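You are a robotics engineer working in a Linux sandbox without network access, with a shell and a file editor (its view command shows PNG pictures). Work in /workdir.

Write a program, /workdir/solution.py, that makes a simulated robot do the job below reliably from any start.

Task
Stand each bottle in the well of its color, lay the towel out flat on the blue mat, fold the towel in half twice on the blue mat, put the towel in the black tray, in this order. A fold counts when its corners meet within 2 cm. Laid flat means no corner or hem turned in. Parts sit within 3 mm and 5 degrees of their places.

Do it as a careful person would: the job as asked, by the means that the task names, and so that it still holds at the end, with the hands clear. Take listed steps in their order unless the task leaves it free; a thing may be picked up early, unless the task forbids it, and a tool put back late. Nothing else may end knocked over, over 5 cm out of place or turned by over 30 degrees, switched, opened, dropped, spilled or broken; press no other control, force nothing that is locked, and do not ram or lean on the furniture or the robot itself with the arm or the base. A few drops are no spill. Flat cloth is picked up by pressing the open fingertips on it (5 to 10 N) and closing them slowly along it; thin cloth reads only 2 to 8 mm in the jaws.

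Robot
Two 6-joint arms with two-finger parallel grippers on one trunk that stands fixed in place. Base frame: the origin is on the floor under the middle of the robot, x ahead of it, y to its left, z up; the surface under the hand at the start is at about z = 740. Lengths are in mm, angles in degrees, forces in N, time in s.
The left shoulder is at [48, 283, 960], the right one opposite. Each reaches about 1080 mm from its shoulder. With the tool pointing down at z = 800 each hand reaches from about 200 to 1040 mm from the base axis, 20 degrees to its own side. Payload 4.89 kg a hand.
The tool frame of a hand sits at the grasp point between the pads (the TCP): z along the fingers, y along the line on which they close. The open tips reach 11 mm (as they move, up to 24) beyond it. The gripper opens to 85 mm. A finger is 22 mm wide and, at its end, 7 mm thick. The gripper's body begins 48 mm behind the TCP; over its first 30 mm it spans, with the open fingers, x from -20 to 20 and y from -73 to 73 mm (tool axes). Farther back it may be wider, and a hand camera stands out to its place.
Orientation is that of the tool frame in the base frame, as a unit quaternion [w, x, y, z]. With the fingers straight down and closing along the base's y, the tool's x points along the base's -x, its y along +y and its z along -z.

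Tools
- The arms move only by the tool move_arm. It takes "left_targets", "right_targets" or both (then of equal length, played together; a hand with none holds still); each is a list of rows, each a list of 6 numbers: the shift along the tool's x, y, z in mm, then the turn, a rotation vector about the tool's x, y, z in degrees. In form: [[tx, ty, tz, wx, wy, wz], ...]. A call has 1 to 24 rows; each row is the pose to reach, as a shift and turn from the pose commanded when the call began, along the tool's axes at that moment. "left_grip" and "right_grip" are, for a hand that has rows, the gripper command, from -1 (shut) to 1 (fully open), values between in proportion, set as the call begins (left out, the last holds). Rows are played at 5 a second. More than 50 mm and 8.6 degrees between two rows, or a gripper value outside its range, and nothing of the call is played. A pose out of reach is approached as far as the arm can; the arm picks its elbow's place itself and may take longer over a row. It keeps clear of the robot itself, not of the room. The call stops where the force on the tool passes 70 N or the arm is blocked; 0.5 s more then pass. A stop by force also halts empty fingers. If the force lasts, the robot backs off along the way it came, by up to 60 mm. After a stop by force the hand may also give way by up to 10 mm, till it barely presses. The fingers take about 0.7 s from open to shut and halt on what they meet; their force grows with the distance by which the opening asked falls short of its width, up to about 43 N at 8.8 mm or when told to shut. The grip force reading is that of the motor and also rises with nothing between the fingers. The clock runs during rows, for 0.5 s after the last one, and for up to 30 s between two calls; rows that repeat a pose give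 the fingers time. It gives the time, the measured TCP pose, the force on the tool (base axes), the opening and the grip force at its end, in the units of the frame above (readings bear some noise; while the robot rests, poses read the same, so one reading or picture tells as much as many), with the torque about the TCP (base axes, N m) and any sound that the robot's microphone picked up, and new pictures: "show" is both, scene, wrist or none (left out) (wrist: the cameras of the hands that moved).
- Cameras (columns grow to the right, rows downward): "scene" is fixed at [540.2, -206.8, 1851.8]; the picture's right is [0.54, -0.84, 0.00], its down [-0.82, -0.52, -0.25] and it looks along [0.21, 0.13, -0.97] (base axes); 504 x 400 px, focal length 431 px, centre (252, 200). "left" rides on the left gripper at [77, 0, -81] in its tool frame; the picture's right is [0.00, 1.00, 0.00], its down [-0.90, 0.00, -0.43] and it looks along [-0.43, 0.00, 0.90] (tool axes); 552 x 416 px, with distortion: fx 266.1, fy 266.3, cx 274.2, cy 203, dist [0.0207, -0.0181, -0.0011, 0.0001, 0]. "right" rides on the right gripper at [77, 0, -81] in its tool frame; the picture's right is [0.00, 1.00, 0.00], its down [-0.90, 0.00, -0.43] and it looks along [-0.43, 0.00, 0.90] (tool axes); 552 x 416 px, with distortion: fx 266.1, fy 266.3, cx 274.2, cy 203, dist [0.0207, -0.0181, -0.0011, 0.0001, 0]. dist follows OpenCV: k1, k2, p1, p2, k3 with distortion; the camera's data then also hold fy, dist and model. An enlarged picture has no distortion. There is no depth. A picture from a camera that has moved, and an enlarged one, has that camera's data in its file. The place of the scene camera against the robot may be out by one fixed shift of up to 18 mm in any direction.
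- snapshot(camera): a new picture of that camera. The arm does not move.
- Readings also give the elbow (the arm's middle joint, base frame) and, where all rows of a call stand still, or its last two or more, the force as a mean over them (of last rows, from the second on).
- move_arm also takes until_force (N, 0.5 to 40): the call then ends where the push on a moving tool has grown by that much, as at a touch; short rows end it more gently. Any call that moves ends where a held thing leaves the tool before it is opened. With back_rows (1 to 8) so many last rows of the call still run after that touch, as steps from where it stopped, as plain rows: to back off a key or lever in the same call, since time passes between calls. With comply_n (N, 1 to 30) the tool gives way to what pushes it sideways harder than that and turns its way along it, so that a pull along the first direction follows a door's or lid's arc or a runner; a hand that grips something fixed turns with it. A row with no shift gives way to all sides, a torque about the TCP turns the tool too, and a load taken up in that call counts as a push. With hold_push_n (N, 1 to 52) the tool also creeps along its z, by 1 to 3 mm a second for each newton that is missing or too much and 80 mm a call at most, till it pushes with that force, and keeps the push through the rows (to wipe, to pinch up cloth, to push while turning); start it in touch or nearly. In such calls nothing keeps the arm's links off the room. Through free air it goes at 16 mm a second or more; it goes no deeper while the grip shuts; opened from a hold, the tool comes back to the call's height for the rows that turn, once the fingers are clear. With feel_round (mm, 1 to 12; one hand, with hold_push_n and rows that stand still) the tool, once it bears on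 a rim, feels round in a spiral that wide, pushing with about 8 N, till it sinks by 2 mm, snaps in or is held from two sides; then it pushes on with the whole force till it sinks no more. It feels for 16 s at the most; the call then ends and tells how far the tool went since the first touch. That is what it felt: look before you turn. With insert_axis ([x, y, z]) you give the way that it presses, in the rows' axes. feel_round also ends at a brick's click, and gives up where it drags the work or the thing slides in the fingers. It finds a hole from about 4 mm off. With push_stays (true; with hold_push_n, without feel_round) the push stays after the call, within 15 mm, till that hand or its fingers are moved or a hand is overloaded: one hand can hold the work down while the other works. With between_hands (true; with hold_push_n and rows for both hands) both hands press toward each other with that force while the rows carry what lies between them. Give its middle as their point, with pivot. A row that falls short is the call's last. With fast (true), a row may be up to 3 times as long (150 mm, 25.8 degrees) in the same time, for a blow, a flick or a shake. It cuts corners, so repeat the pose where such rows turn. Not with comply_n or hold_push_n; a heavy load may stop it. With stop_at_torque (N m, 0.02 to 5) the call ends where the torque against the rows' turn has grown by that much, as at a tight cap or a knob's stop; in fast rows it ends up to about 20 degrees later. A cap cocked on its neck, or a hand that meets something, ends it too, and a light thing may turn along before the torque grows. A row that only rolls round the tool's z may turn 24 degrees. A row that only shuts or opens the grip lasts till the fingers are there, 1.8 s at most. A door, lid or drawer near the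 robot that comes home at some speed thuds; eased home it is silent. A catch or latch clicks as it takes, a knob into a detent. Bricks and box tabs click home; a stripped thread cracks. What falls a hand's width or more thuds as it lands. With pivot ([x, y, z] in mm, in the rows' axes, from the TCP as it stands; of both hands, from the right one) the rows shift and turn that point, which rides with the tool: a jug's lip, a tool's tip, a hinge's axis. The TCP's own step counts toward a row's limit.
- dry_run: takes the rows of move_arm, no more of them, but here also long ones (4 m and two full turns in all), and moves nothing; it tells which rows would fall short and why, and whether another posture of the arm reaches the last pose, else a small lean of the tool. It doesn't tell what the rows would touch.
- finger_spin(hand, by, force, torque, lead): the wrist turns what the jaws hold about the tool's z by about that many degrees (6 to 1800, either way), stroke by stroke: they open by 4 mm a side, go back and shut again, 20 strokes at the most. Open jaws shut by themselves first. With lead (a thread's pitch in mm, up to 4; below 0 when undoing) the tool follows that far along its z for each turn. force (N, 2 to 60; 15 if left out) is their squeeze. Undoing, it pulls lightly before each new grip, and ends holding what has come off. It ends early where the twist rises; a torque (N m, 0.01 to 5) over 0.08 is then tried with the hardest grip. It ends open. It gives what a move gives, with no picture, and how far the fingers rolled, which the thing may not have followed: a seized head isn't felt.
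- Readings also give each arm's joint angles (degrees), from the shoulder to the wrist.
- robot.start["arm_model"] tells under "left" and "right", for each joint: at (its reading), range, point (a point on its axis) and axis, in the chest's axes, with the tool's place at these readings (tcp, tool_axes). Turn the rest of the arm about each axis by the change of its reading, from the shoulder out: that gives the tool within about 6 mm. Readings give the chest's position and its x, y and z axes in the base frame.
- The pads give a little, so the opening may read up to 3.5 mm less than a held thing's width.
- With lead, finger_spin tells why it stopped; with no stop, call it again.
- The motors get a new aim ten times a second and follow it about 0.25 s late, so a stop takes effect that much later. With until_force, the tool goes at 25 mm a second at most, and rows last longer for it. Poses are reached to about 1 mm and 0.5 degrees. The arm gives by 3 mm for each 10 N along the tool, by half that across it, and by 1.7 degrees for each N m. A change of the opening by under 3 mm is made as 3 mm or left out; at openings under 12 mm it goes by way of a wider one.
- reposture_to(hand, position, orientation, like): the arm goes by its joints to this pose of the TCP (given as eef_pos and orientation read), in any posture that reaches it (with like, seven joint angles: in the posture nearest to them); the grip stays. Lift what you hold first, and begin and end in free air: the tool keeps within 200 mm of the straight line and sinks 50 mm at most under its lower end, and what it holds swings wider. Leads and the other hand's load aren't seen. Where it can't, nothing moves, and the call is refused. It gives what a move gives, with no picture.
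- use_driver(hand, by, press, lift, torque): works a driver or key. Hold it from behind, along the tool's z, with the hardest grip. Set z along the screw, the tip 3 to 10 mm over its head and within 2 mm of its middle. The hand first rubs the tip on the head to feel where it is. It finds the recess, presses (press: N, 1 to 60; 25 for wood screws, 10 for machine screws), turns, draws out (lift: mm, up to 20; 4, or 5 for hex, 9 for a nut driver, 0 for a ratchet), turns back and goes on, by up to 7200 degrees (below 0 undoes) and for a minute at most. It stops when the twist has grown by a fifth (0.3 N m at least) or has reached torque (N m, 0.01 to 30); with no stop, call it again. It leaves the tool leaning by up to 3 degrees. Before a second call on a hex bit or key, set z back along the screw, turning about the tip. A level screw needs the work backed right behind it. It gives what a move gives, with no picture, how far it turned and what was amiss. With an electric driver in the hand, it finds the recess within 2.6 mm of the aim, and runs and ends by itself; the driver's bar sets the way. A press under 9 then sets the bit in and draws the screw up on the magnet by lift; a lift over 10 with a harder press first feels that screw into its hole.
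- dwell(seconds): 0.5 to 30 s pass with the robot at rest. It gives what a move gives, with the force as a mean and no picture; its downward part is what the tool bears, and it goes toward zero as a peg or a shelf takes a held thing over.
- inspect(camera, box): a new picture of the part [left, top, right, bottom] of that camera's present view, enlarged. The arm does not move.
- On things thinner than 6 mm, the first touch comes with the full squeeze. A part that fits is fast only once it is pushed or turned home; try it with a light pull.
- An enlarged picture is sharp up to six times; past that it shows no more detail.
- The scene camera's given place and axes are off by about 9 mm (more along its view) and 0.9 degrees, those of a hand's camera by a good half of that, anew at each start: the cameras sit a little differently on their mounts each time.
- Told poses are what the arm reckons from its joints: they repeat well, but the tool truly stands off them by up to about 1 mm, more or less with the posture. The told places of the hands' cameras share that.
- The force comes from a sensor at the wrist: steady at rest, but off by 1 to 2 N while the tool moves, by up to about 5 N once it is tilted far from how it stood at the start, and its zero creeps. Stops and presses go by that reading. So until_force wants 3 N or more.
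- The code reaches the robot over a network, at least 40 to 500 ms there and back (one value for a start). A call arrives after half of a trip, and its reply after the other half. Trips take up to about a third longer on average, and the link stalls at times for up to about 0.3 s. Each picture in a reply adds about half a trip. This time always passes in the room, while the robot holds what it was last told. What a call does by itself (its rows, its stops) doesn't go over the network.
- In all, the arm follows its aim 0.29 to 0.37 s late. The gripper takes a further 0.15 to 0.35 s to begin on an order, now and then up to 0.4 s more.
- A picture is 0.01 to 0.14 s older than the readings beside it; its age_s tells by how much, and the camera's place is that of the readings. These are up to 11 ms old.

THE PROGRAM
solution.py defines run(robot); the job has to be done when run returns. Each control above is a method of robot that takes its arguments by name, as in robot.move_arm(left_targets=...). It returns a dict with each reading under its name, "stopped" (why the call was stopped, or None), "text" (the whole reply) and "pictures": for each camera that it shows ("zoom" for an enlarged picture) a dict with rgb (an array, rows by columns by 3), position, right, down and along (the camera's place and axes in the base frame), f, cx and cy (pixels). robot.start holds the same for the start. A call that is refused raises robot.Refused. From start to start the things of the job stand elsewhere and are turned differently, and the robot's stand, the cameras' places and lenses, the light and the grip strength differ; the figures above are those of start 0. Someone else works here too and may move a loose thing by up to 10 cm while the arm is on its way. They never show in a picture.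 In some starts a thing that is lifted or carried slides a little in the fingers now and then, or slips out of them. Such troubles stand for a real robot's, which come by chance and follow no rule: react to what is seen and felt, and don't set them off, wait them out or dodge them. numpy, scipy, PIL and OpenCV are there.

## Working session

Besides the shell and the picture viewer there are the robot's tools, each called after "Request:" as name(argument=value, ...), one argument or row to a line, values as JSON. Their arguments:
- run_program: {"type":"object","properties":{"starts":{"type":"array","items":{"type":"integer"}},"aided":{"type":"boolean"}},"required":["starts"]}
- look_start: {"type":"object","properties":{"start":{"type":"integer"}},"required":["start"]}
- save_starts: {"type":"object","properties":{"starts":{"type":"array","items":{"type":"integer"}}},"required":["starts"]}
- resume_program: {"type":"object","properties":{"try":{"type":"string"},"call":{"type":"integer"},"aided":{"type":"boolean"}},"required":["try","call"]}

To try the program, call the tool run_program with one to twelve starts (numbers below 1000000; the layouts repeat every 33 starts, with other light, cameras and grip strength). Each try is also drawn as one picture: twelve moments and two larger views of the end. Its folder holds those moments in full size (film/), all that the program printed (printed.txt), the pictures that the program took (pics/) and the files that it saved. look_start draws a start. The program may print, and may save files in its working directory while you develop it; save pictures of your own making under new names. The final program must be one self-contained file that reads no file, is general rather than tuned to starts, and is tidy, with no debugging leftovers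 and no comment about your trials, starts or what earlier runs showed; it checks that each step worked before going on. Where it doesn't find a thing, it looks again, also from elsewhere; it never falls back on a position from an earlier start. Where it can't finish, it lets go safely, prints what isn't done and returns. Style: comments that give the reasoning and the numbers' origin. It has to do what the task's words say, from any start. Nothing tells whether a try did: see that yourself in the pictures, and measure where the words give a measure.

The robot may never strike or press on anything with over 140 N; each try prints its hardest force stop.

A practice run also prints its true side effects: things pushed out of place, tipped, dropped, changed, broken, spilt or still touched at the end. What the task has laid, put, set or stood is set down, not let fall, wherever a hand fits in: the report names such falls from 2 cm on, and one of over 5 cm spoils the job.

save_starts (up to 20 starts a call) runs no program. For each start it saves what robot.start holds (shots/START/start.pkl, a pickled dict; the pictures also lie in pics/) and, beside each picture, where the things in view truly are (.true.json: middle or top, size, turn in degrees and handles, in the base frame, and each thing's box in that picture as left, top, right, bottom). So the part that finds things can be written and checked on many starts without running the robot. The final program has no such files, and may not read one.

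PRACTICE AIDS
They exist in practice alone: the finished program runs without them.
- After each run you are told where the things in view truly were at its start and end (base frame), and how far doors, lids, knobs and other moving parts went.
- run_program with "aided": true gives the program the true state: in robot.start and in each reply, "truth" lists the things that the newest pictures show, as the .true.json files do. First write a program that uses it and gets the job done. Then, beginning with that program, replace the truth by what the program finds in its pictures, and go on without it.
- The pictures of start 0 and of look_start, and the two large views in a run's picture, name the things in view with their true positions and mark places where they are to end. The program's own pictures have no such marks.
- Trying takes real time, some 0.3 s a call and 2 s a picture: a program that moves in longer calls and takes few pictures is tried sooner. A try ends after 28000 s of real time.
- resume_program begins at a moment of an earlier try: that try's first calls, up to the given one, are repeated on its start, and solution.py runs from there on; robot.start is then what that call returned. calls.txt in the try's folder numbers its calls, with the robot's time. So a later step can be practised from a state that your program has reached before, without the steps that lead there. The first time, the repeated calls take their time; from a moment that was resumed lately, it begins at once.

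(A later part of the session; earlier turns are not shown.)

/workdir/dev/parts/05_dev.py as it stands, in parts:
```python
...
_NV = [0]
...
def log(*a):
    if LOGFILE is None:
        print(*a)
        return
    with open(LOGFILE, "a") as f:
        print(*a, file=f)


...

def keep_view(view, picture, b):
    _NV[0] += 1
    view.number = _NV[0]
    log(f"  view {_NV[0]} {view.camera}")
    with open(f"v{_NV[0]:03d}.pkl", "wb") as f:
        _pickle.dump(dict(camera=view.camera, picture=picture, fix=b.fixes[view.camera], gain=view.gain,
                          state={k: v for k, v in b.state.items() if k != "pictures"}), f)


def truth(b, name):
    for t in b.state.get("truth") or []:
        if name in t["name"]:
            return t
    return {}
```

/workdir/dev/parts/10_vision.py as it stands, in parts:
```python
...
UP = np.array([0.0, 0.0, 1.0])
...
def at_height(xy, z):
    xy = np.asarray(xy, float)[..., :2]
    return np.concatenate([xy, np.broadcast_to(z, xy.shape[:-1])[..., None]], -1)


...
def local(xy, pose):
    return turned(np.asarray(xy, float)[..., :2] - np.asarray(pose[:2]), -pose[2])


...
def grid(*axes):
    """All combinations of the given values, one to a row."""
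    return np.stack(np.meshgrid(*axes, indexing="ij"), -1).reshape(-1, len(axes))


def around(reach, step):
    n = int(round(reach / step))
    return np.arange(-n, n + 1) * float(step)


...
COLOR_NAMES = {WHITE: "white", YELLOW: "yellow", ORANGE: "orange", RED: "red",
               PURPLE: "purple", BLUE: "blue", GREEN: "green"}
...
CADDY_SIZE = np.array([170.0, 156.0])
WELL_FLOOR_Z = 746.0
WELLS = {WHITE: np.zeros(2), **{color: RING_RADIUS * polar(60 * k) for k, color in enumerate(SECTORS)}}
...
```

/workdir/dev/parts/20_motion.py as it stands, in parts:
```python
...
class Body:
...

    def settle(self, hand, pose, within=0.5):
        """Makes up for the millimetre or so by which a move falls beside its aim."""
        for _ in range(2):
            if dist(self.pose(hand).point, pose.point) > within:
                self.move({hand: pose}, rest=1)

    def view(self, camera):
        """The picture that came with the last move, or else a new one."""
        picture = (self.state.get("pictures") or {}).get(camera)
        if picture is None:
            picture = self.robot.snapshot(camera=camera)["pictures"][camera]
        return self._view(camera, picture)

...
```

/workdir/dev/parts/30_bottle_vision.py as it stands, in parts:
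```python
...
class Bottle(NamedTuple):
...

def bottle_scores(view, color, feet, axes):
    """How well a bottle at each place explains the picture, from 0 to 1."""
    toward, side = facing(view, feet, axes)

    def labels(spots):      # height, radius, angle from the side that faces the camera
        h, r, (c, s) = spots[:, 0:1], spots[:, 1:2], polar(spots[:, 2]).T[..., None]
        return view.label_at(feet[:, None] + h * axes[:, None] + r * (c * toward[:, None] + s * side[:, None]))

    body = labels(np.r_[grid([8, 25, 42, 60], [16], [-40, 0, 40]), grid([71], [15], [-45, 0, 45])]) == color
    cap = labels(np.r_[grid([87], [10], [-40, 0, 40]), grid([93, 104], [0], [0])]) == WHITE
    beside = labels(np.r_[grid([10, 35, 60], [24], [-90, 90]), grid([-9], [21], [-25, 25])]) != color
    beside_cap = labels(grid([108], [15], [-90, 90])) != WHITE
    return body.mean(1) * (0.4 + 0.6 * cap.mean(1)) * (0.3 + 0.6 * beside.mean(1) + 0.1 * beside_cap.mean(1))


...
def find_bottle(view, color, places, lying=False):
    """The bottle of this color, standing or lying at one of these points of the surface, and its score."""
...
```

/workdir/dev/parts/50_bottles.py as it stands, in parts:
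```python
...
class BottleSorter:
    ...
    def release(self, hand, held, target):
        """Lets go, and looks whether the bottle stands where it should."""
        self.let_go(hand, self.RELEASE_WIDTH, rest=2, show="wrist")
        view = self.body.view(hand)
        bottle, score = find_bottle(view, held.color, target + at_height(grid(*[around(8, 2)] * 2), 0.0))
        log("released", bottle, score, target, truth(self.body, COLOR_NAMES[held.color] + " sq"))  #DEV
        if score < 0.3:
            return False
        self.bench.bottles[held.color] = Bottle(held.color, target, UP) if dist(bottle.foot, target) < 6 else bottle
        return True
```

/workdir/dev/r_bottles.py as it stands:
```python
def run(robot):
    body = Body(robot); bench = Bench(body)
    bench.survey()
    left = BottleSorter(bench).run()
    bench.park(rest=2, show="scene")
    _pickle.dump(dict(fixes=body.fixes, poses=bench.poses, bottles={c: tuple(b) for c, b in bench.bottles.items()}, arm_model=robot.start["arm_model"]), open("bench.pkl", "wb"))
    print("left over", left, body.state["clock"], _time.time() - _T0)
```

```bash
cd /workdir; R=runs/007_start0; grep -E "^(==|plan|lowered|released|in hand|caddy)" $R/log.txt | sed -E "s/'name': '[a-z ]*', //; s/'size.*'tilt'/tilt/; s/, 'foot_top.*//; s/Bottle\(color=//; s/array//g" | cut -c1-200 | head -64; grep -c feel $R/log.txt
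cd dev; python3 - <<'EOF'
s=open('parts/05_dev.py').read()
s=s.replace("""            return t
    return {}""","""            return t.get("own_corners") or (t.get("centre") or t.get("top"), t.get("yaw"), t.get("tilt"))
    return ''""")
s=s.replace("""def keep_view(""","""class DevStop(BaseException):
    pass


LIMIT = [1e9]


def keep_view(""").replace("""    view.number = _NV[0]
""","""    view.number = _NV[0]
    if _time.time() - _T0 > LIMIT[0]:
        raise DevStop()
""")
open('parts/05_dev.py','w').write(s)
s=open('parts/10_vision.py').read()
s=s.replace("WELL_FLOOR_Z = 746.0","WELL_FLOOR_Z = 748.0    # by feel: the wells are 28 mm deep")
open('parts/10_vision.py','w').write(s)
s=open('parts/20_motion.py').read()
s=s.replace("within=0.5):","within=0.7):")
open('parts/20_motion.py','w').write(s)
s=open('parts/30_bottle_vision.py').read()
s=s.replace('''def bottle_scores(view, color, feet, axes):
    """How well a bottle at each place explains the picture, from 0 to 1."""''','''def bottle_scores(view, color, feet, axes, sunk=False):
    """How well a bottle at each place explains the picture, from 0 to 1. Of one that is `sunk`
    in a well only the top counts, as the rest is hidden and its own color lies all round it."""''')
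s=s.replace('''    body = labels(np.r_[grid([8, 25, 42, 60], [16]''','''    body = labels(np.r_[grid([60] if sunk else [8, 25, 42, 60], [16]''')
s=s.replace('''    beside = labels(''','''    if sunk:
        return body.mean(1) * cap.mean(1)
    beside = labels(''')
open('parts/30_bottle_vision.py','w').write(s)
s=open('parts/50_bottles.py').read()
old=s[s.index("        bottle, score = find_bottle(view, held.color, target +"):]
new='''        bottle = Bottle(held.color, target, UP)
        feet = target + at_height(grid(*[around(3, 1.5)] * 2), 0.0)
        score = bottle_scores(view, held.color, feet, np.broadcast_to(UP, feet.shape), sunk=True).max()
        log("released", score, target, truth(self.body, COLOR_NAMES[held.color] + " sq"))  #DEV
        if score > 0.5:
            self.bench.bottles[held.color] = bottle
        return score > 0.5
'''
s=s.replace(old,new)
open('parts/50_bottles.py','w').write(s)
EOF
sed -i 's/    body = Body(robot); bench/    LIMIT[0] = 600\n    body = Body(robot); bench/' r_bottles.py; python3 build.py dev r_bottles.py
```

```text
== bottle white 1
plan ('right', np.int64(20), np.int64(0), None)
in hand [-0.1  0.  72.2] [  0.2   0.  -57.3] -> [ 0.1 -0.  72.1] [  0.   -0.  -57.3] [0.5846153846153846, 0.5846153846153846] {'centre': [678.0, -420.0, 862.0], tilt: 0
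caddy [ 679.2 -420.3  174.1] 152 0.8666666666666667 {'centre': [679.0, -420.0, 758.0], tilt: 0
lowered to [ 679.6 -421.   748.4] {'centre': [680.0, -420.0, 804.0], tilt: 0
released 5, foot=([ 667. , -414.8,  746. ]), axis=([0., 0., 1.])) 0.8211538461538461 [ 679.2 -420.3  746. ] {'centre': [680.0, -421.0, 804.0], tilt: 0
== bottle white 2
plan ('right', np.int64(350), np.int64(0), None)
== bottle white 3
plan None
== bottle yellow 1
plan ('right', np.int64(30), np.int64(35), ([814.1, -14.3, 742. ]))
== bottle yellow 2
plan ('left', np.int64(350), np.int64(15), ([814.1, -14.3, 742. ]))
== bottle yellow 3
plan None
== bottle orange 1
plan ('right', np.int64(10), np.int64(0), None)
in hand [-0.5  0.  72. ] [  0.1   0.  -57.3] -> [ 0.1  0.  71. ] [ -0.3  -0.  -57.3] [0.6615384615384615, 0.6615384615384615] {'centre': [626.0, -415.0, 862.0], tilt: 0
caddy [ 679.5 -420.3  174.1] 78 0.4666666666666667 {'centre': [679.0, -420.0, 758.0], tilt: 0
lowered to [ 625.4 -414.8  747.8] {'centre': [625.0, -415.0, 804.0], tilt: 0
released 7, foot=([ 626.1, -414.4,  746. ]), axis=([0., 0., 1.])) 0.6892307692307692 [ 624.8 -414.6  746. ] {'centre': [625.0, -415.0, 804.0], tilt: 0
== bottle red 1
plan ('right', np.int64(10), np.int64(0), None)
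== bottle red 2
plan ('right', np.int64(10), np.int64(0), None)
in hand [-0.2  0.  72.1] [  0.4  -0.  -57.3] -> [ 0.5 -0.  71.7] [ -0.2   0.  -57.3] [0.7384615384615385, 0.7384615384615385] {'centre': [647.0, -465.0, 861.0], tilt: 1
caddy [ 679.5 -420.   174.1] 102 0.65 {'centre': [679.0, -420.0, 758.0], tilt: 0
lowered to [ 648.  -464.7  748.2] {'centre': [648.0, -465.0, 804.0], tilt: 0
released 6, foot=([ 648.7, -464.8,  746. ]), axis=([0., 0., 1.])) 0.49104000000000003 [ 647.2 -464.5  746. ] {'centre': [648.0, -464.0, 804.0], tilt: 0
== bottle purple 1
plan ('right', np.int64(20), np.int64(0), None)
in hand [-0.5 -0.  71.9] [ -0.    0.  -57.3] -> [-0.4 -0.  70.6] [ -0.1  -0.  -57.3] [0.5692307692307692, 0.5692307692307692] {'centre': [703.0, -469.0, 863.0], tilt: 0
caddy [ 679.1 -420.   174.1] 111 0.7833333333333333 {'centre': [679.0, -420.0, 758.0], tilt: 0
lowered to [ 702.3 -470.1  747.8] {'centre': [702.0, -470.0, 804.0], tilt: 0
released 11, foot=([ 703.4, -470. ,  746. ]), axis=([0., 0., 1.])) 0.5984 [ 701.5 -470.2  746. ] {'centre': [702.0, -470.0, 804.0], tilt: 0
== bottle blue 1
plan ('right', np.int64(10), np.int64(0), None)
in hand [ 0.1  0.  72.1] [  0.   -0.  -57.3] -> [-14.5   0.   63.9] [ 12.7  -0.  -55.9] [0.38461538461538464, 0.4] {'centre': [733.0, -425.0, 862.0], tilt: 0
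caddy [ 678.9 -420.2  174.2] 163 0.8666666666666667 {'centre': [679.0, -420.0, 758.0], tilt: 0
lowered to [ 734.1 -425.7  747.9] {'centre': [734.0, -425.0, 804.0], tilt: 0
released 10, foot=([ 733.8, -424.8,  746. ]), axis=([0., 0., 1.])) 0.30283076923076924 [ 733.6 -425.8  746. ] {'centre': [733.0, -425.0, 804.0], tilt: 0
== bottle green 1
plan ('right', np.int64(30), np.int64(0), None)
in hand [-0.1 -0.  72.5] [  0.1   0.  -57.3] -> [-5.9 -0.  74.5] [  4.5  -0.  -57.1] [0.5076923076923077, 0.5538461538461539] {'centre': [711.0, -375.0, 859.0], tilt: 0
caddy [ 679.1 -420.4  174.2] 165 0.8666666666666667 {'centre': [679.0, -420.0, 758.0], tilt: 0
lowered to [ 714.2 -370.4  751. ] {'centre': [712.0, -373.0, 805.0], tilt: 3
released 9, foot=([ 700.8, -375.3,  746. ]), axis=([0., 0., 1.])) 0.4372923076923077 [ 711.3 -375.8  746. ] {'centre': [712.0, -376.0, 804.0], tilt: 0
== bottle green 2
plan ('right', np.int64(350), np.int64(0), None)
== bottle green 3
== bottle white 4
plan None
== bottle white 5
plan None
== bottle white 6
plan None
== bottle yellow 4
plan ('right', np.int64(180), np.int64(45), ([779.1,  55.7, 742. ]))
in hand [-36.6   0.   50.6] [ 40.4   0.  -40.6] -> [-39.2  -0.   47.4] [ 43.    0.  -37.9] [0.3230769230769231, 0.3230769230769231] {'centre': [779.0, 56.0, 828.0], tilt: 0
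lowered to [779.   55.2 741.7] {'centre': [779.0, 55.0, 798.0], tilt: 0
released 8, foot=([779.5,  54.5, 742. ]), axis=([0., 0., 1.])) 0.9999999999999999 [779.1  55.7 742. ] {'centre': [779.0, 56.0, 798.0], tilt: 0
== bottle yellow 5
plan ('right', np.int64(20), np.int64(0), None)
1
```

Request:
run_program(
  starts=[0,1,2,3,7,8,10,14,15,16,18,19],
  aided=true,
)

```text
start 0: the program ran to its end; ended at 217 s after 72 calls; force stops 0; side effects: none; picture: runs/008_start0/film.png
truly, at the start (base frame, mm): color wheel caddy middle [679.0, -420.0, 758.0], turned 174.0 degrees; white squeeze bottle middle [763.0, 25.0, 798.0], turned 161.0 degrees; red squeeze bottle middle [891.0, -103.0, 798.0], turned -124.0 degrees; orange squeeze bottle middle [690.0, -121.0, 798.0], turned 110.0 degrees; yellow squeeze bottle middle [929.0, 96.0, 798.0], turned 71.0 degrees; green squeeze bottle middle [799.0, 85.0, 798.0], turned 108.0 degrees; blue squeeze bottle middle [785.0, -202.0, 798.0], turned -51.0 degrees; purple squeeze bottle middle [769.0, -78.0, 798.0], turned 33.0 degrees; towel middle [829.0, 377.0, 761.0], its own corners [[791.0, 335.0, 741.0], [929.0, 346.0, 754.0], [869.0, 404.0, 753.0], [686.0, 426.0, 741.0]], 27% lying open; blue mat top [815.0, -15.0, 742.0], turned -90.0 degrees; linen tray top [910.0, -429.0, 744.0], turned -101.0 degrees
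truly, at the end (base frame, mm): color wheel caddy middle [679.0, -420.0, 758.0], turned 174.0 degrees; white squeeze bottle middle [680.0, -420.0, 804.0], turned 161.0 degrees; red squeeze bottle middle [647.0, -464.0, 804.0], turned -64.0 degrees; orange squeeze bottle middle [624.0, -414.0, 804.0], turned 115.0 degrees; yellow squeeze bottle middle [657.0, -370.0, 804.0], turned -28.0 degrees; green squeeze bottle middle [712.0, -376.0, 804.0], turned 88.0 degrees; blue squeeze bottle middle [734.0, -425.0, 804.0], turned -52.0 degrees; purple squeeze bottle middle [702.0, -470.0, 804.0], turned -12.0 degrees; towel middle [829.0, 377.0, 761.0], its own corners [[791.0, 335.0, 741.0], [929.0, 346.0, 754.0], [869.0, 404.0, 753.0], [686.0, 426.0, 741.0]], 27% lying open; blue mat top [815.0, -15.0, 742.0], turned -90.0 degrees; linen tray top [910.0, -429.0, 744.0], turned -101.0 degrees
left over [] 217.0 263.6444389820099

start 1: the program ran to its end; ended at 175 s after 65 calls; force stops 0; side effects: none; picture: runs/008_start1/film.png
truly, at the start (base frame, mm): color wheel caddy middle [723.0, -368.0, 758.0], turned 89.0 degrees; white squeeze bottle middle [771.0, 6.0, 798.0], turned -98.0 degrees; red squeeze bottle middle [864.0, -176.0, 798.0], turned -167.0 degrees; orange squeeze bottle middle [879.0, 90.0, 798.0], turned -173.0 degrees; yellow squeeze bottle middle [725.0, -118.0, 798.0], turned -20.0 degrees; green squeeze bottle middle [675.0, -195.0, 798.0], turned -89.0 degrees; blue squeeze bottle middle [861.0, -99.0, 798.0], turned -84.0 degrees; purple squeeze bottle middle [785.0, -135.0, 798.0], turned 167.0 degrees; towel middle [798.0, 367.0, 760.0], its own corners [[776.0, 340.0, 741.0], [904.0, 348.0, 751.0],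 [845.0, 394.0, 756.0], [673.0, 427.0, 741.0]], 27% lying open; blue mat top [815.0, -15.0, 742.0], turned -90.0 degrees; linen tray top [944.0, -385.0, 744.0], turned -87.0 degrees
truly, at the end (base frame, mm): color wheel caddy middle [723.0, -368.0, 758.0], turned 89.0 degrees; white squeeze bottle middle [722.0, -369.0, 804.0], turned -98.0 degrees; red squeeze bottle middle [675.0, -341.0, 804.0], turned 174.0 degrees; orange squeeze bottle middle [724.0, -314.0, 804.0], turned 108.0 degrees; yellow squeeze bottle middle [771.0, -342.0, 804.0], turned -20.0 degrees; green squeeze bottle middle [771.0, -396.0, 804.0], turned -128.0 degrees; blue squeeze bottle middle [722.0, -423.0, 804.0], turned -139.0 degrees; purple squeeze bottle middle [675.0, -394.0, 804.0], turned -159.0 degrees; towel middle [798.0, 367.0, 760.0], its own corners [[776.0, 340.0, 741.0], [904.0, 348.0, 751.0], [845.0, 394.0, 756.0], [673.0, 427.0, 741.0]], 27% lying open; blue mat top [815.0, -15.0, 742.0], turned -90.0 degrees; linen tray top [944.0, -385.0, 744.0], turned -87.0 degrees
left over [] 175.4 219.5139286518097

start 2: the program ran to its end; ended at 281 s after 114 calls; force stops 0; side effects: none; picture: runs/008_start2/film.png
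truly, at the start (base frame, mm): color wheel caddy middle [690.0, -366.0, 758.0], turned 178.0 degrees; white squeeze bottle middle [859.0, -111.0, 798.0], turned 165.0 degrees; red squeeze bottle middle [760.0, -115.0, 798.0], turned 153.0 degrees; orange squeeze bottle middle [933.0, 46.0, 798.0], turned 43.0 degrees; yellow squeeze bottle middle [804.0, -26.0, 798.0], turned -64.0 degrees; green squeeze bottle middle [799.0, 82.0, 798.0], turned -109.0 degrees; blue squeeze bottle middle [729.0, 30.0, 798.0], turned 82.0 degrees; purple squeeze bottle middle [662.0, -106.0, 798.0], turned -164.0 degrees; towel middle [852.0, 342.0, 762.0], its own corners [[831.0, 327.0, 741.0], [929.0, 234.0, 758.0], [930.0, 335.0, 754.0], [761.0, 457.0, 741.0]], 27% lying open; blue mat top [815.0, -15.0, 742.0], turned -90.0 degrees; linen tray top [903.0, -422.0, 744.0], turned -94.0 degrees
truly, at the end (base frame, mm): color wheel caddy middle [690.0, -366.0, 758.0], turned 178.0 degrees; white squeeze bottle middle [689.0, -366.0, 804.0], turned 163.0 degrees; red squeeze bottle middle [662.0, -412.0, 804.0], turned 153.0 degrees; orange squeeze bottle middle [635.0, -364.0, 804.0], turned 44.0 degrees; yellow squeeze bottle middle [664.0, -317.0, 804.0], turned -104.0 degrees; green squeeze bottle middle [718.0, -318.0, 804.0], turned -78.0 degrees; blue squeeze bottle middle [745.0, -367.0, 804.0], turned 82.0 degrees; purple squeeze bottle middle [717.0, -414.0, 804.0], turned 156.0 degrees; towel middle [852.0, 342.0, 762.0], its own corners [[831.0, 327.0, 741.0], [929.0, 234.0, 758.0], [930.0, 335.0, 754.0], [761.0, 457.0, 741.0]], 27% lying open; blue mat top [815.0, -15.0, 742.0], turned -90.0 degrees; linen tray top [903.0, -422.0, 744.0], turned -94.0 degrees
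left over [] 281.0 364.8069715499878

start 3: the program ran to its end; ended at 226 s after 87 calls; force stops 0; side effects: none; picture: runs/008_start3/film.png
truly, at the start (base frame, mm): color wheel caddy middle [710.0, -389.0, 758.0], turned -174.0 degrees; white squeeze bottle middle [932.0, 129.0, 798.0], turned -58.0 degrees; red squeeze bottle middle [789.0, -11.0, 798.0], turned 36.0 degrees; orange squeeze bottle middle [715.0, -142.0, 798.0], turned 64.0 degrees; yellow squeeze bottle middle [794.0, -77.0, 798.0], turned 123.0 degrees; green squeeze bottle middle [928.0, 43.0, 798.0], turned 68.0 degrees; blue squeeze bottle middle [794.0, 66.0, 798.0], turned -152.0 degrees; purple squeeze bottle middle [652.0, -159.0, 798.0], turned -11.0 degrees; towel middle [890.0, 364.0, 759.0], its own corners [[856.0, 343.0, 751.0], [952.0, 255.0, 756.0], [1015.0, 427.0, 758.0], [798.0, 493.0, 741.0]], 30% lying open; blue mat top [815.0, -15.0, 742.0], turned -90.0 degrees; linen tray top [956.0, -417.0, 744.0], turned -98.0 degrees
truly, at the end (base frame, mm): color wheel caddy middle [710.0, -389.0, 758.0], turned -174.0 degrees; white squeeze bottle middle [710.0, -390.0, 804.0], turned -57.0 degrees; red squeeze bottle middle [689.0, -439.0, 804.0], turned 90.0 degrees; orange squeeze bottle middle [656.0, -395.0, 804.0], turned 80.0 degrees; yellow squeeze bottle middle [678.0, -345.0, 804.0], turned 168.0 degrees; green squeeze bottle middle [732.0, -339.0, 804.0], turned 53.0 degrees; blue squeeze bottle middle [765.0, -383.0, 804.0], turned -147.0 degrees; purple squeeze bottle middle [743.0, -434.0, 804.0], turned -31.0 degrees; towel middle [890.0, 364.0, 759.0], its own corners [[856.0, 343.0, 751.0], [952.0, 255.0, 756.0], [1015.0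, 427.0, 758.0], [798.0, 493.0, 741.0]], 30% lying open; blue mat top [815.0, -15.0, 742.0], turned -90.0 degrees; linen tray top [956.0, -417.0, 744.0], turned -98.0 degrees
left over [] 225.7 276.91417837142944

start 7: the program ran to its end; ended at 240 s after 86 calls; force stops 0; side effects: none; picture: runs/008_start7/film.png
truly, at the start (base frame, mm): color wheel caddy middle [698.0, -274.0, 758.0], turned 5.0 degrees; white squeeze bottle middle [829.0, -21.0, 798.0], turned -14.0 degrees; red squeeze bottle middle [792.0, 219.0, 798.0], turned -25.0 degrees; orange squeeze bottle middle [881.0, 89.0, 798.0], turned -19.0 degrees; yellow squeeze bottle middle [742.0, -77.0, 798.0], turned 162.0 degrees; green squeeze bottle middle [715.0, 33.0, 798.0], turned -51.0 degrees; blue squeeze bottle middle [897.0, -123.0, 798.0], turned -82.0 degrees; purple squeeze bottle middle [898.0, 180.0, 798.0], turned 145.0 degrees; towel middle [839.0, 439.0, 760.0], its own corners [[813.0, 428.0, 741.0], [897.0, 342.0, 753.0], [871.0, 454.0, 755.0], [743.0, 556.0, 741.0]], 27% lying open; blue mat top [815.0, 35.0, 742.0], turned -90.0 degrees; linen tray top [928.0, -374.0, 744.0], turned -80.0 degrees
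truly, at the end (base frame, mm): color wheel caddy middle [691.0, -276.0, 758.0], turned 5.0 degrees; white squeeze bottle middle [690.0, -276.0, 804.0], turned -13.0 degrees; red squeeze bottle middle [713.0, -228.0, 804.0], turned 30.0 degrees; orange squeeze bottle middle [746.0, -272.0, 804.0], turned -4.0 degrees; yellow squeeze bottle middle [722.0, -321.0, 804.0], turned 131.0 degrees; green squeeze bottle middle [667.0, -327.0, 804.0], turned -66.0 degrees; blue squeeze bottle middle [636.0, -281.0, 804.0], turned -67.0 degrees; purple squeeze bottle middle [659.0, -230.0, 804.0], turned 95.0 degrees; towel middle [839.0, 439.0, 760.0], its own corners [[813.0, 428.0, 741.0], [897.0, 342.0, 753.0], [871.0, 454.0, 755.0], [743.0, 556.0, 741.0]], 27% lying open; blue mat top [815.0, 35.0, 742.0], turned -90.0 degrees; linen tray top [928.0, -374.0, 744.0], turned -80.0 degrees
left over [] 239.6 305.2152659893036

start 8: the program ran to its end; ended at 257 s after 89 calls; force stops 0; side effects: none; picture: runs/008_start8/film.png
truly, at the start (base frame, mm): color wheel caddy middle [691.0, -313.0, 758.0], turned 72.0 degrees; white squeeze bottle middle [777.0, 51.0, 798.0], turned -9.0 degrees; red squeeze bottle middle [745.0, -79.0, 798.0], turned 143.0 degrees; orange squeeze bottle middle [740.0, -11.0, 798.0], turned -87.0 degrees; yellow squeeze bottle middle [810.0, -14.0, 798.0], turned 105.0 degrees; green squeeze bottle middle [704.0, 158.0, 798.0], turned 130.0 degrees; blue squeeze bottle middle [938.0, -6.0, 798.0], turned -38.0 degrees; purple squeeze bottle middle [859.0, -101.0, 798.0], turned 75.0 degrees; towel middle [764.0, 382.0, 762.0], its own corners [[719.0, 348.0, 741.0], [842.0, 291.0, 761.0], [876.0, 458.0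, 741.0], [688.0, 482.0, 741.0]], 27% lying open; blue mat top [815.0, 35.0, 742.0], turned -90.0 degrees; linen tray top [944.0, -333.0, 744.0], turned -88.0 degrees
truly, at the end (base frame, mm): color wheel caddy middle [691.0, -313.0, 758.0], turned 72.0 degrees; white squeeze bottle middle [690.0, -313.0, 804.0], turned -9.0 degrees; red squeeze bottle middle [653.0, -272.0, 804.0], turned 118.0 degrees; orange squeeze bottle middle [707.0, -261.0, 804.0], turned -37.0 degrees; yellow squeeze bottle middle [744.0, -301.0, 804.0], turned 105.0 degrees; green squeeze bottle middle [727.0, -353.0, 804.0], turned 109.0 degrees; blue squeeze bottle middle [674.0, -366.0, 804.0], turned 31.0 degrees; purple squeeze bottle middle [638.0, -324.0, 804.0], turned 92.0 degrees; towel middle [764.0, 382.0, 762.0], its own corners [[719.0, 348.0, 741.0], [842.0, 291.0, 761.0], [876.0, 458.0, 741.0], [688.0, 482.0, 741.0]], 27% lying open; blue mat top [815.0, 35.0, 742.0], turned -90.0 degrees; linen tray top [944.0, -333.0, 744.0], turned -88.0 degrees
left over [] 256.6 318.80070447921753

start 10: the program ran to its end; ended at 238 s after 83 calls; force stops 0; side effects: none; picture: runs/008_start10/film.png
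truly, at the start (base frame, mm): color wheel caddy middle [697.0, -379.0, 758.0], turned -12.0 degrees; white squeeze bottle middle [735.0, -35.0, 798.0], turned -141.0 degrees; red squeeze bottle middle [655.0, -185.0, 798.0], turned 75.0 degrees; orange squeeze bottle middle [669.0, 60.0, 798.0], turned -150.0 degrees; yellow squeeze bottle middle [822.0, 56.0, 798.0], turned -75.0 degrees; green squeeze bottle middle [934.0, 105.0, 798.0], turned -31.0 degrees; blue squeeze bottle middle [632.0, -15.0, 798.0], turned 62.0 degrees; purple squeeze bottle middle [921.0, -139.0, 798.0], turned 57.0 degrees; towel middle [752.0, 317.0, 762.0], its own corners [[711.0, 265.0, 747.0], [834.0, 234.0, 763.0], [795.0, 325.0, 767.0], [633.0, 419.0, 741.0]], 26% lying open; blue mat top [815.0, -15.0, 742.0], turned -90.0 degrees; linen tray top [944.0, -391.0, 744.0], turned -87.0 degrees
truly, at the end (base frame, mm): color wheel caddy middle [697.0, -379.0, 758.0], turned -12.0 degrees; white squeeze bottle middle [696.0, -380.0, 804.0], turned -141.0 degrees; red squeeze bottle middle [735.0, -339.0, 804.0], turned 129.0 degrees; orange squeeze bottle middle [751.0, -391.0, 804.0], turned -149.0 degrees; yellow squeeze bottle middle [714.0, -431.0, 804.0], turned -20.0 degrees; green squeeze bottle middle [660.0, -420.0, 804.0], turned -6.0 degrees; blue squeeze bottle middle [643.0, -368.0, 804.0], turned 63.0 degrees; purple squeeze bottle middle [680.0, -326.0, 804.0], turned 6.0 degrees; towel middle [752.0, 317.0, 762.0], its own corners [[711.0, 265.0, 747.0], [834.0, 234.0, 763.0], [795.0, 325.0, 767.0], [633.0, 419.0, 741.0]], 26% lying open; blue mat top [815.0, -15.0, 742.0], turned -90.0 degrees; linen tray top [944.0, -391.0, 744.0], turned -87.0 degrees
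left over [] 238.4 311.2484939098358

start 14: the program ran to its end; ended at 261 s after 77 calls; force stops 0; side effects: none; picture: runs/008_start14/film.png
truly, at the start (base frame, mm): color wheel caddy middle [689.0, -474.0, 758.0], turned -166.0 degrees; white squeeze bottle middle [723.0, -126.0, 798.0], turned 82.0 degrees; red squeeze bottle middle [816.0, -82.0, 798.0], turned 84.0 degrees; orange squeeze bottle middle [903.0, -241.0, 798.0], turned 149.0 degrees; yellow squeeze bottle middle [656.0, -122.0, 798.0], turned -30.0 degrees; green squeeze bottle middle [851.0, 34.0, 798.0], turned -95.0 degrees; blue squeeze bottle middle [921.0, -143.0, 798.0], turned -15.0 degrees; purple squeeze bottle middle [831.0, -209.0, 798.0], turned -106.0 degrees; towel middle [795.0, 295.0, 759.0], its own corners [[750.0, 248.0, 741.0], [902.0, 270.0, 744.0], [862.0, 337.0, 757.0], [661.0, 341.0, 741.0]], 27% lying open; blue mat top [815.0, -65.0, 742.0], turned -90.0 degrees; linen tray top [920.0, -434.0, 744.0], turned -87.0 degrees
truly, at the end (base frame, mm): color wheel caddy middle [687.0, -473.0, 758.0], turned -166.0 degrees; white squeeze bottle middle [688.0, -474.0, 804.0], turned 84.0 degrees; red squeeze bottle middle [672.0, -527.0, 804.0], turned 16.0 degrees; orange squeeze bottle middle [634.0, -488.0, 804.0], turned 179.0 degrees; yellow squeeze bottle middle [649.0, -434.0, 804.0], turned -45.0 degrees; green squeeze bottle middle [701.0, -420.0, 804.0], turned -85.0 degrees; blue squeeze bottle middle [740.0, -460.0, 804.0], turned -160.0 degrees; purple squeeze bottle middle [725.0, -514.0, 804.0], turned -122.0 degrees; towel middle [795.0, 295.0, 759.0], its own corners [[750.0, 248.0, 741.0], [902.0, 270.0, 744.0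], [862.0, 337.0, 757.0], [661.0, 341.0, 741.0]], 27% lying open; blue mat top [815.0, -65.0, 742.0], turned -90.0 degrees; linen tray top [920.0, -434.0, 744.0], turned -87.0 degrees
left over [] 260.3 310.3107862472534

start 15: the program ran to its end; ended at 234 s after 77 calls; force stops 0; side effects: none; picture: runs/008_start15/film.png
truly, at the start (base frame, mm): color wheel caddy middle [689.0, -491.0, 758.0], turned -17.0 degrees; white squeeze bottle middle [935.0, 58.0, 798.0], turned -138.0 degrees; red squeeze bottle middle [748.0, -98.0, 798.0], turned 79.0 degrees; orange squeeze bottle middle [776.0, -244.0, 798.0], turned 31.0 degrees; yellow squeeze bottle middle [937.0, -70.0, 798.0], turned -105.0 degrees; green squeeze bottle middle [755.0, -33.0, 798.0], turned 124.0 degrees; blue squeeze bottle middle [841.0, -158.0, 798.0], turned 6.0 degrees; purple squeeze bottle middle [704.0, -219.0, 798.0], turned -121.0 degrees; towel middle [793.0, 231.0, 761.0], its own corners [[757.0, 220.0, 741.0], [837.0, 129.0, 758.0], [813.0, 228.0, 781.0], [686.0, 361.0, 741.0]], 27% lying open; blue mat top [815.0, -115.0, 742.0], turned -90.0 degrees; linen tray top [929.0, -516.0, 744.0], turned -98.0 degrees
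truly, at the end (base frame, mm): color wheel caddy middle [684.0, -487.0, 758.0], turned -17.0 degrees; white squeeze bottle middle [685.0, -487.0, 804.0], turned -133.0 degrees; red squeeze bottle middle [724.0, -451.0, 804.0], turned 109.0 degrees; orange squeeze bottle middle [736.0, -504.0, 804.0], turned 31.0 degrees; yellow squeeze bottle middle [696.0, -541.0, 804.0], turned -159.0 degrees; green squeeze bottle middle [644.0, -525.0, 804.0], turned 89.0 degrees; blue squeeze bottle middle [631.0, -472.0, 804.0], turned 6.0 degrees; purple squeeze bottle middle [672.0, -433.0, 804.0], turned -166.0 degrees; towel middle [793.0, 231.0, 761.0], its own corners [[757.0, 220.0, 741.0], [837.0, 129.0, 758.0], [813.0, 228.0, 781.0], [686.0, 361.0, 741.0]], 27% lying open; blue mat top [815.0, -115.0, 742.0], turned -90.0 degrees; linen tray top [929.0, -516.0, 744.0], turned -98.0 degrees
left over [] 233.5 301.17159509658813

start 16: the program ran to its end; ended at 257 s after 86 calls; force stops 0; side effects: none; picture: runs/008_start16/film.png
truly, at the start (base frame, mm): color wheel caddy middle [729.0, -442.0, 758.0], turned -90.0 degrees; white squeeze bottle middle [996.0, -112.0, 798.0], turned 75.0 degrees; red squeeze bottle middle [828.0, -176.0, 798.0], turned -143.0 degrees; orange squeeze bottle middle [994.0, -16.0, 798.0], turned 44.0 degrees; yellow squeeze bottle middle [826.0, -254.0, 798.0], turned -26.0 degrees; green squeeze bottle middle [866.0, -10.0, 798.0], turned 103.0 degrees; blue squeeze bottle middle [736.0, -224.0, 798.0], turned 85.0 degrees; purple squeeze bottle middle [801.0, -33.0, 798.0], turned -113.0 degrees; towel middle [834.0, 264.0, 761.0], its own corners [[810.0, 246.0, 741.0], [941.0, 220.0, 749.0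], [877.0, 280.0, 756.0], [722.0, 354.0, 741.0]], 28% lying open; blue mat top [865.0, -115.0, 742.0], turned -90.0 degrees; linen tray top [939.0, -528.0, 744.0], turned -90.0 degrees; black tray middle [939.0, -528.0, 752.0], turned -90.0 degrees
truly, at the end (base frame, mm): color wheel caddy middle [729.0, -442.0, 758.0], turned -90.0 degrees; white squeeze bottle middle [730.0, -442.0, 804.0], turned 120.0 degrees; red squeeze bottle middle [777.0, -470.0, 804.0], turned -143.0 degrees; orange squeeze bottle middle [730.0, -497.0, 804.0], turned 15.0 degrees; yellow squeeze bottle middle [682.0, -470.0, 804.0], turned -26.0 degrees; green squeeze bottle middle [682.0, -415.0, 804.0], turned 129.0 degrees; blue squeeze bottle middle [730.0, -387.0, 804.0], turned 29.0 degrees; purple squeeze bottle middle [777.0, -414.0, 804.0], turned -88.0 degrees; towel middle [834.0, 264.0, 761.0], its own corners [[810.0, 246.0, 741.0], [941.0, 220.0, 749.0], [877.0, 280.0, 756.0], [722.0, 354.0, 741.0]], 28% lying open; blue mat top [865.0, -115.0, 742.0], turned -90.0 degrees; linen tray top [939.0, -528.0, 744.0], turned -90.0 degrees
left over [] 256.9 322.36862778663635

start 18: the program ran to its end; ended at 275 s after 89 calls; force stops 0; side effects: none; picture: runs/008_start18/film.png
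truly, at the start (base frame, mm): color wheel caddy middle [682.0, -268.0, 758.0], turned -85.0 degrees; white squeeze bottle middle [747.0, 177.0, 798.0], turned -100.0 degrees; red squeeze bottle middle [765.0, -109.0, 798.0], turned 121.0 degrees; orange squeeze bottle middle [954.0, 92.0, 798.0], turned -2.0 degrees; yellow squeeze bottle middle [788.0, -33.0, 798.0], turned 102.0 degrees; green squeeze bottle middle [891.0, 210.0, 798.0], turned -88.0 degrees; blue squeeze bottle middle [675.0, 37.0, 798.0], turned 89.0 degrees; purple squeeze bottle middle [743.0, 109.0, 798.0], turned -56.0 degrees; towel middle [853.0, 465.0, 760.0], its own corners [[814.0, 443.0, 741.0], [929.0, 367.0, 748.0], [933.0, 464.0, 763.0], [804.0, 564.0, 741.0]], 28% lying open; blue mat top [815.0, 85.0, 742.0], turned -90.0 degrees; linen tray top [937.0, -294.0, 744.0], turned -97.0 degrees
truly, at the end (base frame, mm): color wheel caddy middle [676.0, -269.0, 758.0], turned -86.0 degrees; white squeeze bottle middle [675.0, -270.0, 804.0], turned -96.0 degrees; red squeeze bottle middle [726.0, -292.0, 804.0], turned 121.0 degrees; orange squeeze bottle middle [681.0, -324.0, 804.0], turned -67.0 degrees; yellow squeeze bottle middle [631.0, -300.0, 804.0], turned 102.0 degrees; green squeeze bottle middle [627.0, -245.0, 804.0], turned -82.0 degrees; blue squeeze bottle middle [672.0, -213.0, 804.0], turned 15.0 degrees; purple squeeze bottle middle [722.0, -238.0, 804.0], turned -36.0 degrees; towel middle [853.0, 465.0, 760.0], its own corners [[814.0, 443.0, 741.0], [929.0, 367.0, 748.0], [933.0, 464.0, 763.0], [804.0, 564.0, 741.0]], 28% lying open; blue mat top [815.0, 85.0, 742.0], turned -90.0 degrees; linen tray top [937.0, -294.0, 744.0], turned -97.0 degrees
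left over [] 274.4 335.97944378852844

start 19: the program ran to its end; ended at 227 s after 85 calls; force stops 0; side effects: none; picture: runs/008_start19/film.png
truly, at the start (base frame, mm): color wheel caddy middle [705.0, -307.0, 758.0], turned -74.0 degrees; white squeeze bottle middle [918.0, -87.0, 798.0], turned -140.0 degrees; red squeeze bottle middle [850.0, 42.0, 798.0], turned -138.0 degrees; orange squeeze bottle middle [732.0, -39.0, 798.0], turned -175.0 degrees; yellow squeeze bottle middle [747.0, 73.0, 798.0], turned 115.0 degrees; green squeeze bottle middle [852.0, -63.0, 798.0], turned 176.0 degrees; blue squeeze bottle middle [721.0, 137.0, 798.0], turned 103.0 degrees; purple squeeze bottle middle [923.0, 118.0, 798.0], turned -42.0 degrees; towel middle [880.0, 448.0, 760.0], its own corners [[848.0, 442.0, 741.0], [930.0, 346.0, 756.0], [942.0, 442.0, 768.0], [789.0, 550.0, 742.0]], 25% lying open; blue mat top [815.0, 85.0, 742.0], turned -90.0 degrees; linen tray top [931.0, -310.0, 744.0], turned -89.0 degrees
truly, at the end (base frame, mm): color wheel caddy middle [705.0, -307.0, 758.0], turned -74.0 degrees; white squeeze bottle middle [704.0, -306.0, 804.0], turned -140.0 degrees; red squeeze bottle middle [759.0, -320.0, 804.0], turned 42.0 degrees; orange squeeze bottle middle [720.0, -359.0, 804.0], turned 135.0 degrees; yellow squeeze bottle middle [667.0, -346.0, 804.0], turned 115.0 degrees; green squeeze bottle middle [651.0, -293.0, 804.0], turned -159.0 degrees; blue squeeze bottle middle [689.0, -254.0, 804.0], turned 43.0 degrees; purple squeeze bottle middle [743.0, -268.0, 804.0], turned 3.0 degrees; towel middle [880.0, 448.0, 760.0], its own corners [[848.0, 442.0, 741.0], [930.0, 346.0, 756.0], [942.0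, 442.0, 768.0], [789.0, 550.0, 742.0]], 25% lying open; blue mat top [815.0, 85.0, 742.0], turned -90.0 degrees; linen tray top [931.0, -310.0, 744.0], turned -89.0 degrees
left over [] 227.0 289.51092314720154
```

```bash
cd /workdir; ls; ls dev dev/parts; wc -l dev/parts/*; cat dev/build.py; cat dev/parts/05_dev.py
```

```text
dev
pics
runs
shots
solution.py
start0
dev:
__pycache__
build.py
cal.pkl
col.py
col2.py
dbg.py
lib0.py
mont.py
parts
r_bottles.py
rect.py
sol.py
t2.py
t3.py
t_cal.py

dev/parts:
00_head.py
05_dev.py
10_vision.py
20_motion.py
30_bottle_vision.py
40_bench.py
50_bottles.py
    6 dev/parts/00_head.py
   49 dev/parts/05_dev.py
  315 dev/parts/10_vision.py
  184 dev/parts/20_motion.py
  118 dev/parts/30_bottle_vision.py
  198 dev/parts/40_bench.py
  266 dev/parts/50_bottles.py
 1136 total
import glob,sys,re
def source(dev):
    s=''
    for f in sorted(glob.glob('/workdir/dev/parts/*.py')):
        t=open(f).read()
        if '_dev' in f and not dev: continue
        s+=t.rstrip('\n')+'\n\n\n'
    if not dev: s=''.join(l for l in s.splitlines(True) if '#DEV' not in l)
    s=re.sub(r'\n{4,}','\n\n\n',s)
    return s.rstrip('\n')+'\n'
if __name__=='__main__':
    mode=sys.argv[1]
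    s=source(mode!='final')
    if len(sys.argv)>2: s+='\n\n'+open(sys.argv[2]).read()
    compile(s,'solution.py','exec')
    open('/workdir/solution.py','w').write(s); open('/workdir/dev/sol.py','w').write(source(True))
import time as _time, pickle as _pickle
_T0 = _time.time()
_NV = [0]
LOGFILE = "log.txt"
np.set_printoptions(precision=1, suppress=True, linewidth=220)


def log(*a):
    if LOGFILE is None:
        print(*a)
        return
    with open(LOGFILE, "a") as f:
        print(*a, file=f)


_CALLS = [0]


def log_state(b, aims, options):
    r = b.state
    extra = [l for l in r["text"].split("\n") if not l.startswith(("clock", "left", "right", "chest"))]
    log(f"  [{r['clock']:.1f}s/{_time.time() - _T0:.0f}]",
        *[f"{h[0].upper()}{np.array(r[h + '_eef_pos'])} e{np.array(r[h + '_eef_pos']) - aims[h]} F{np.array(r[h + '_force'])} w{r[h + '_width']}" for h in aims],
        {k: (round(v, 2) if isinstance(v, float) else v) for k, v in options.items()} or "", extra or "")


class DevStop(BaseException):
    pass


LIMIT = [1e9]


def keep_view(view, picture, b):
    _NV[0] += 1
    view.number = _NV[0]
    if _time.time() - _T0 > LIMIT[0]:
        raise DevStop()
    log(f"  view {_NV[0]} {view.camera}")
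    with open(f"v{_NV[0]:03d}.pkl", "wb") as f:
        _pickle.dump(dict(camera=view.camera, picture=picture, fix=b.fixes[view.camera], gain=view.gain,
                          state={k: v for k, v in b.state.items() if k != "pictures"}), f)


def truth(b, name):
    for t in b.state.get("truth") or []:
        if name in t["name"]:
            return t.get("own_corners") or (t.get("centre") or t.get("top"), t.get("yaw"), t.get("tilt"))
    return ''
```

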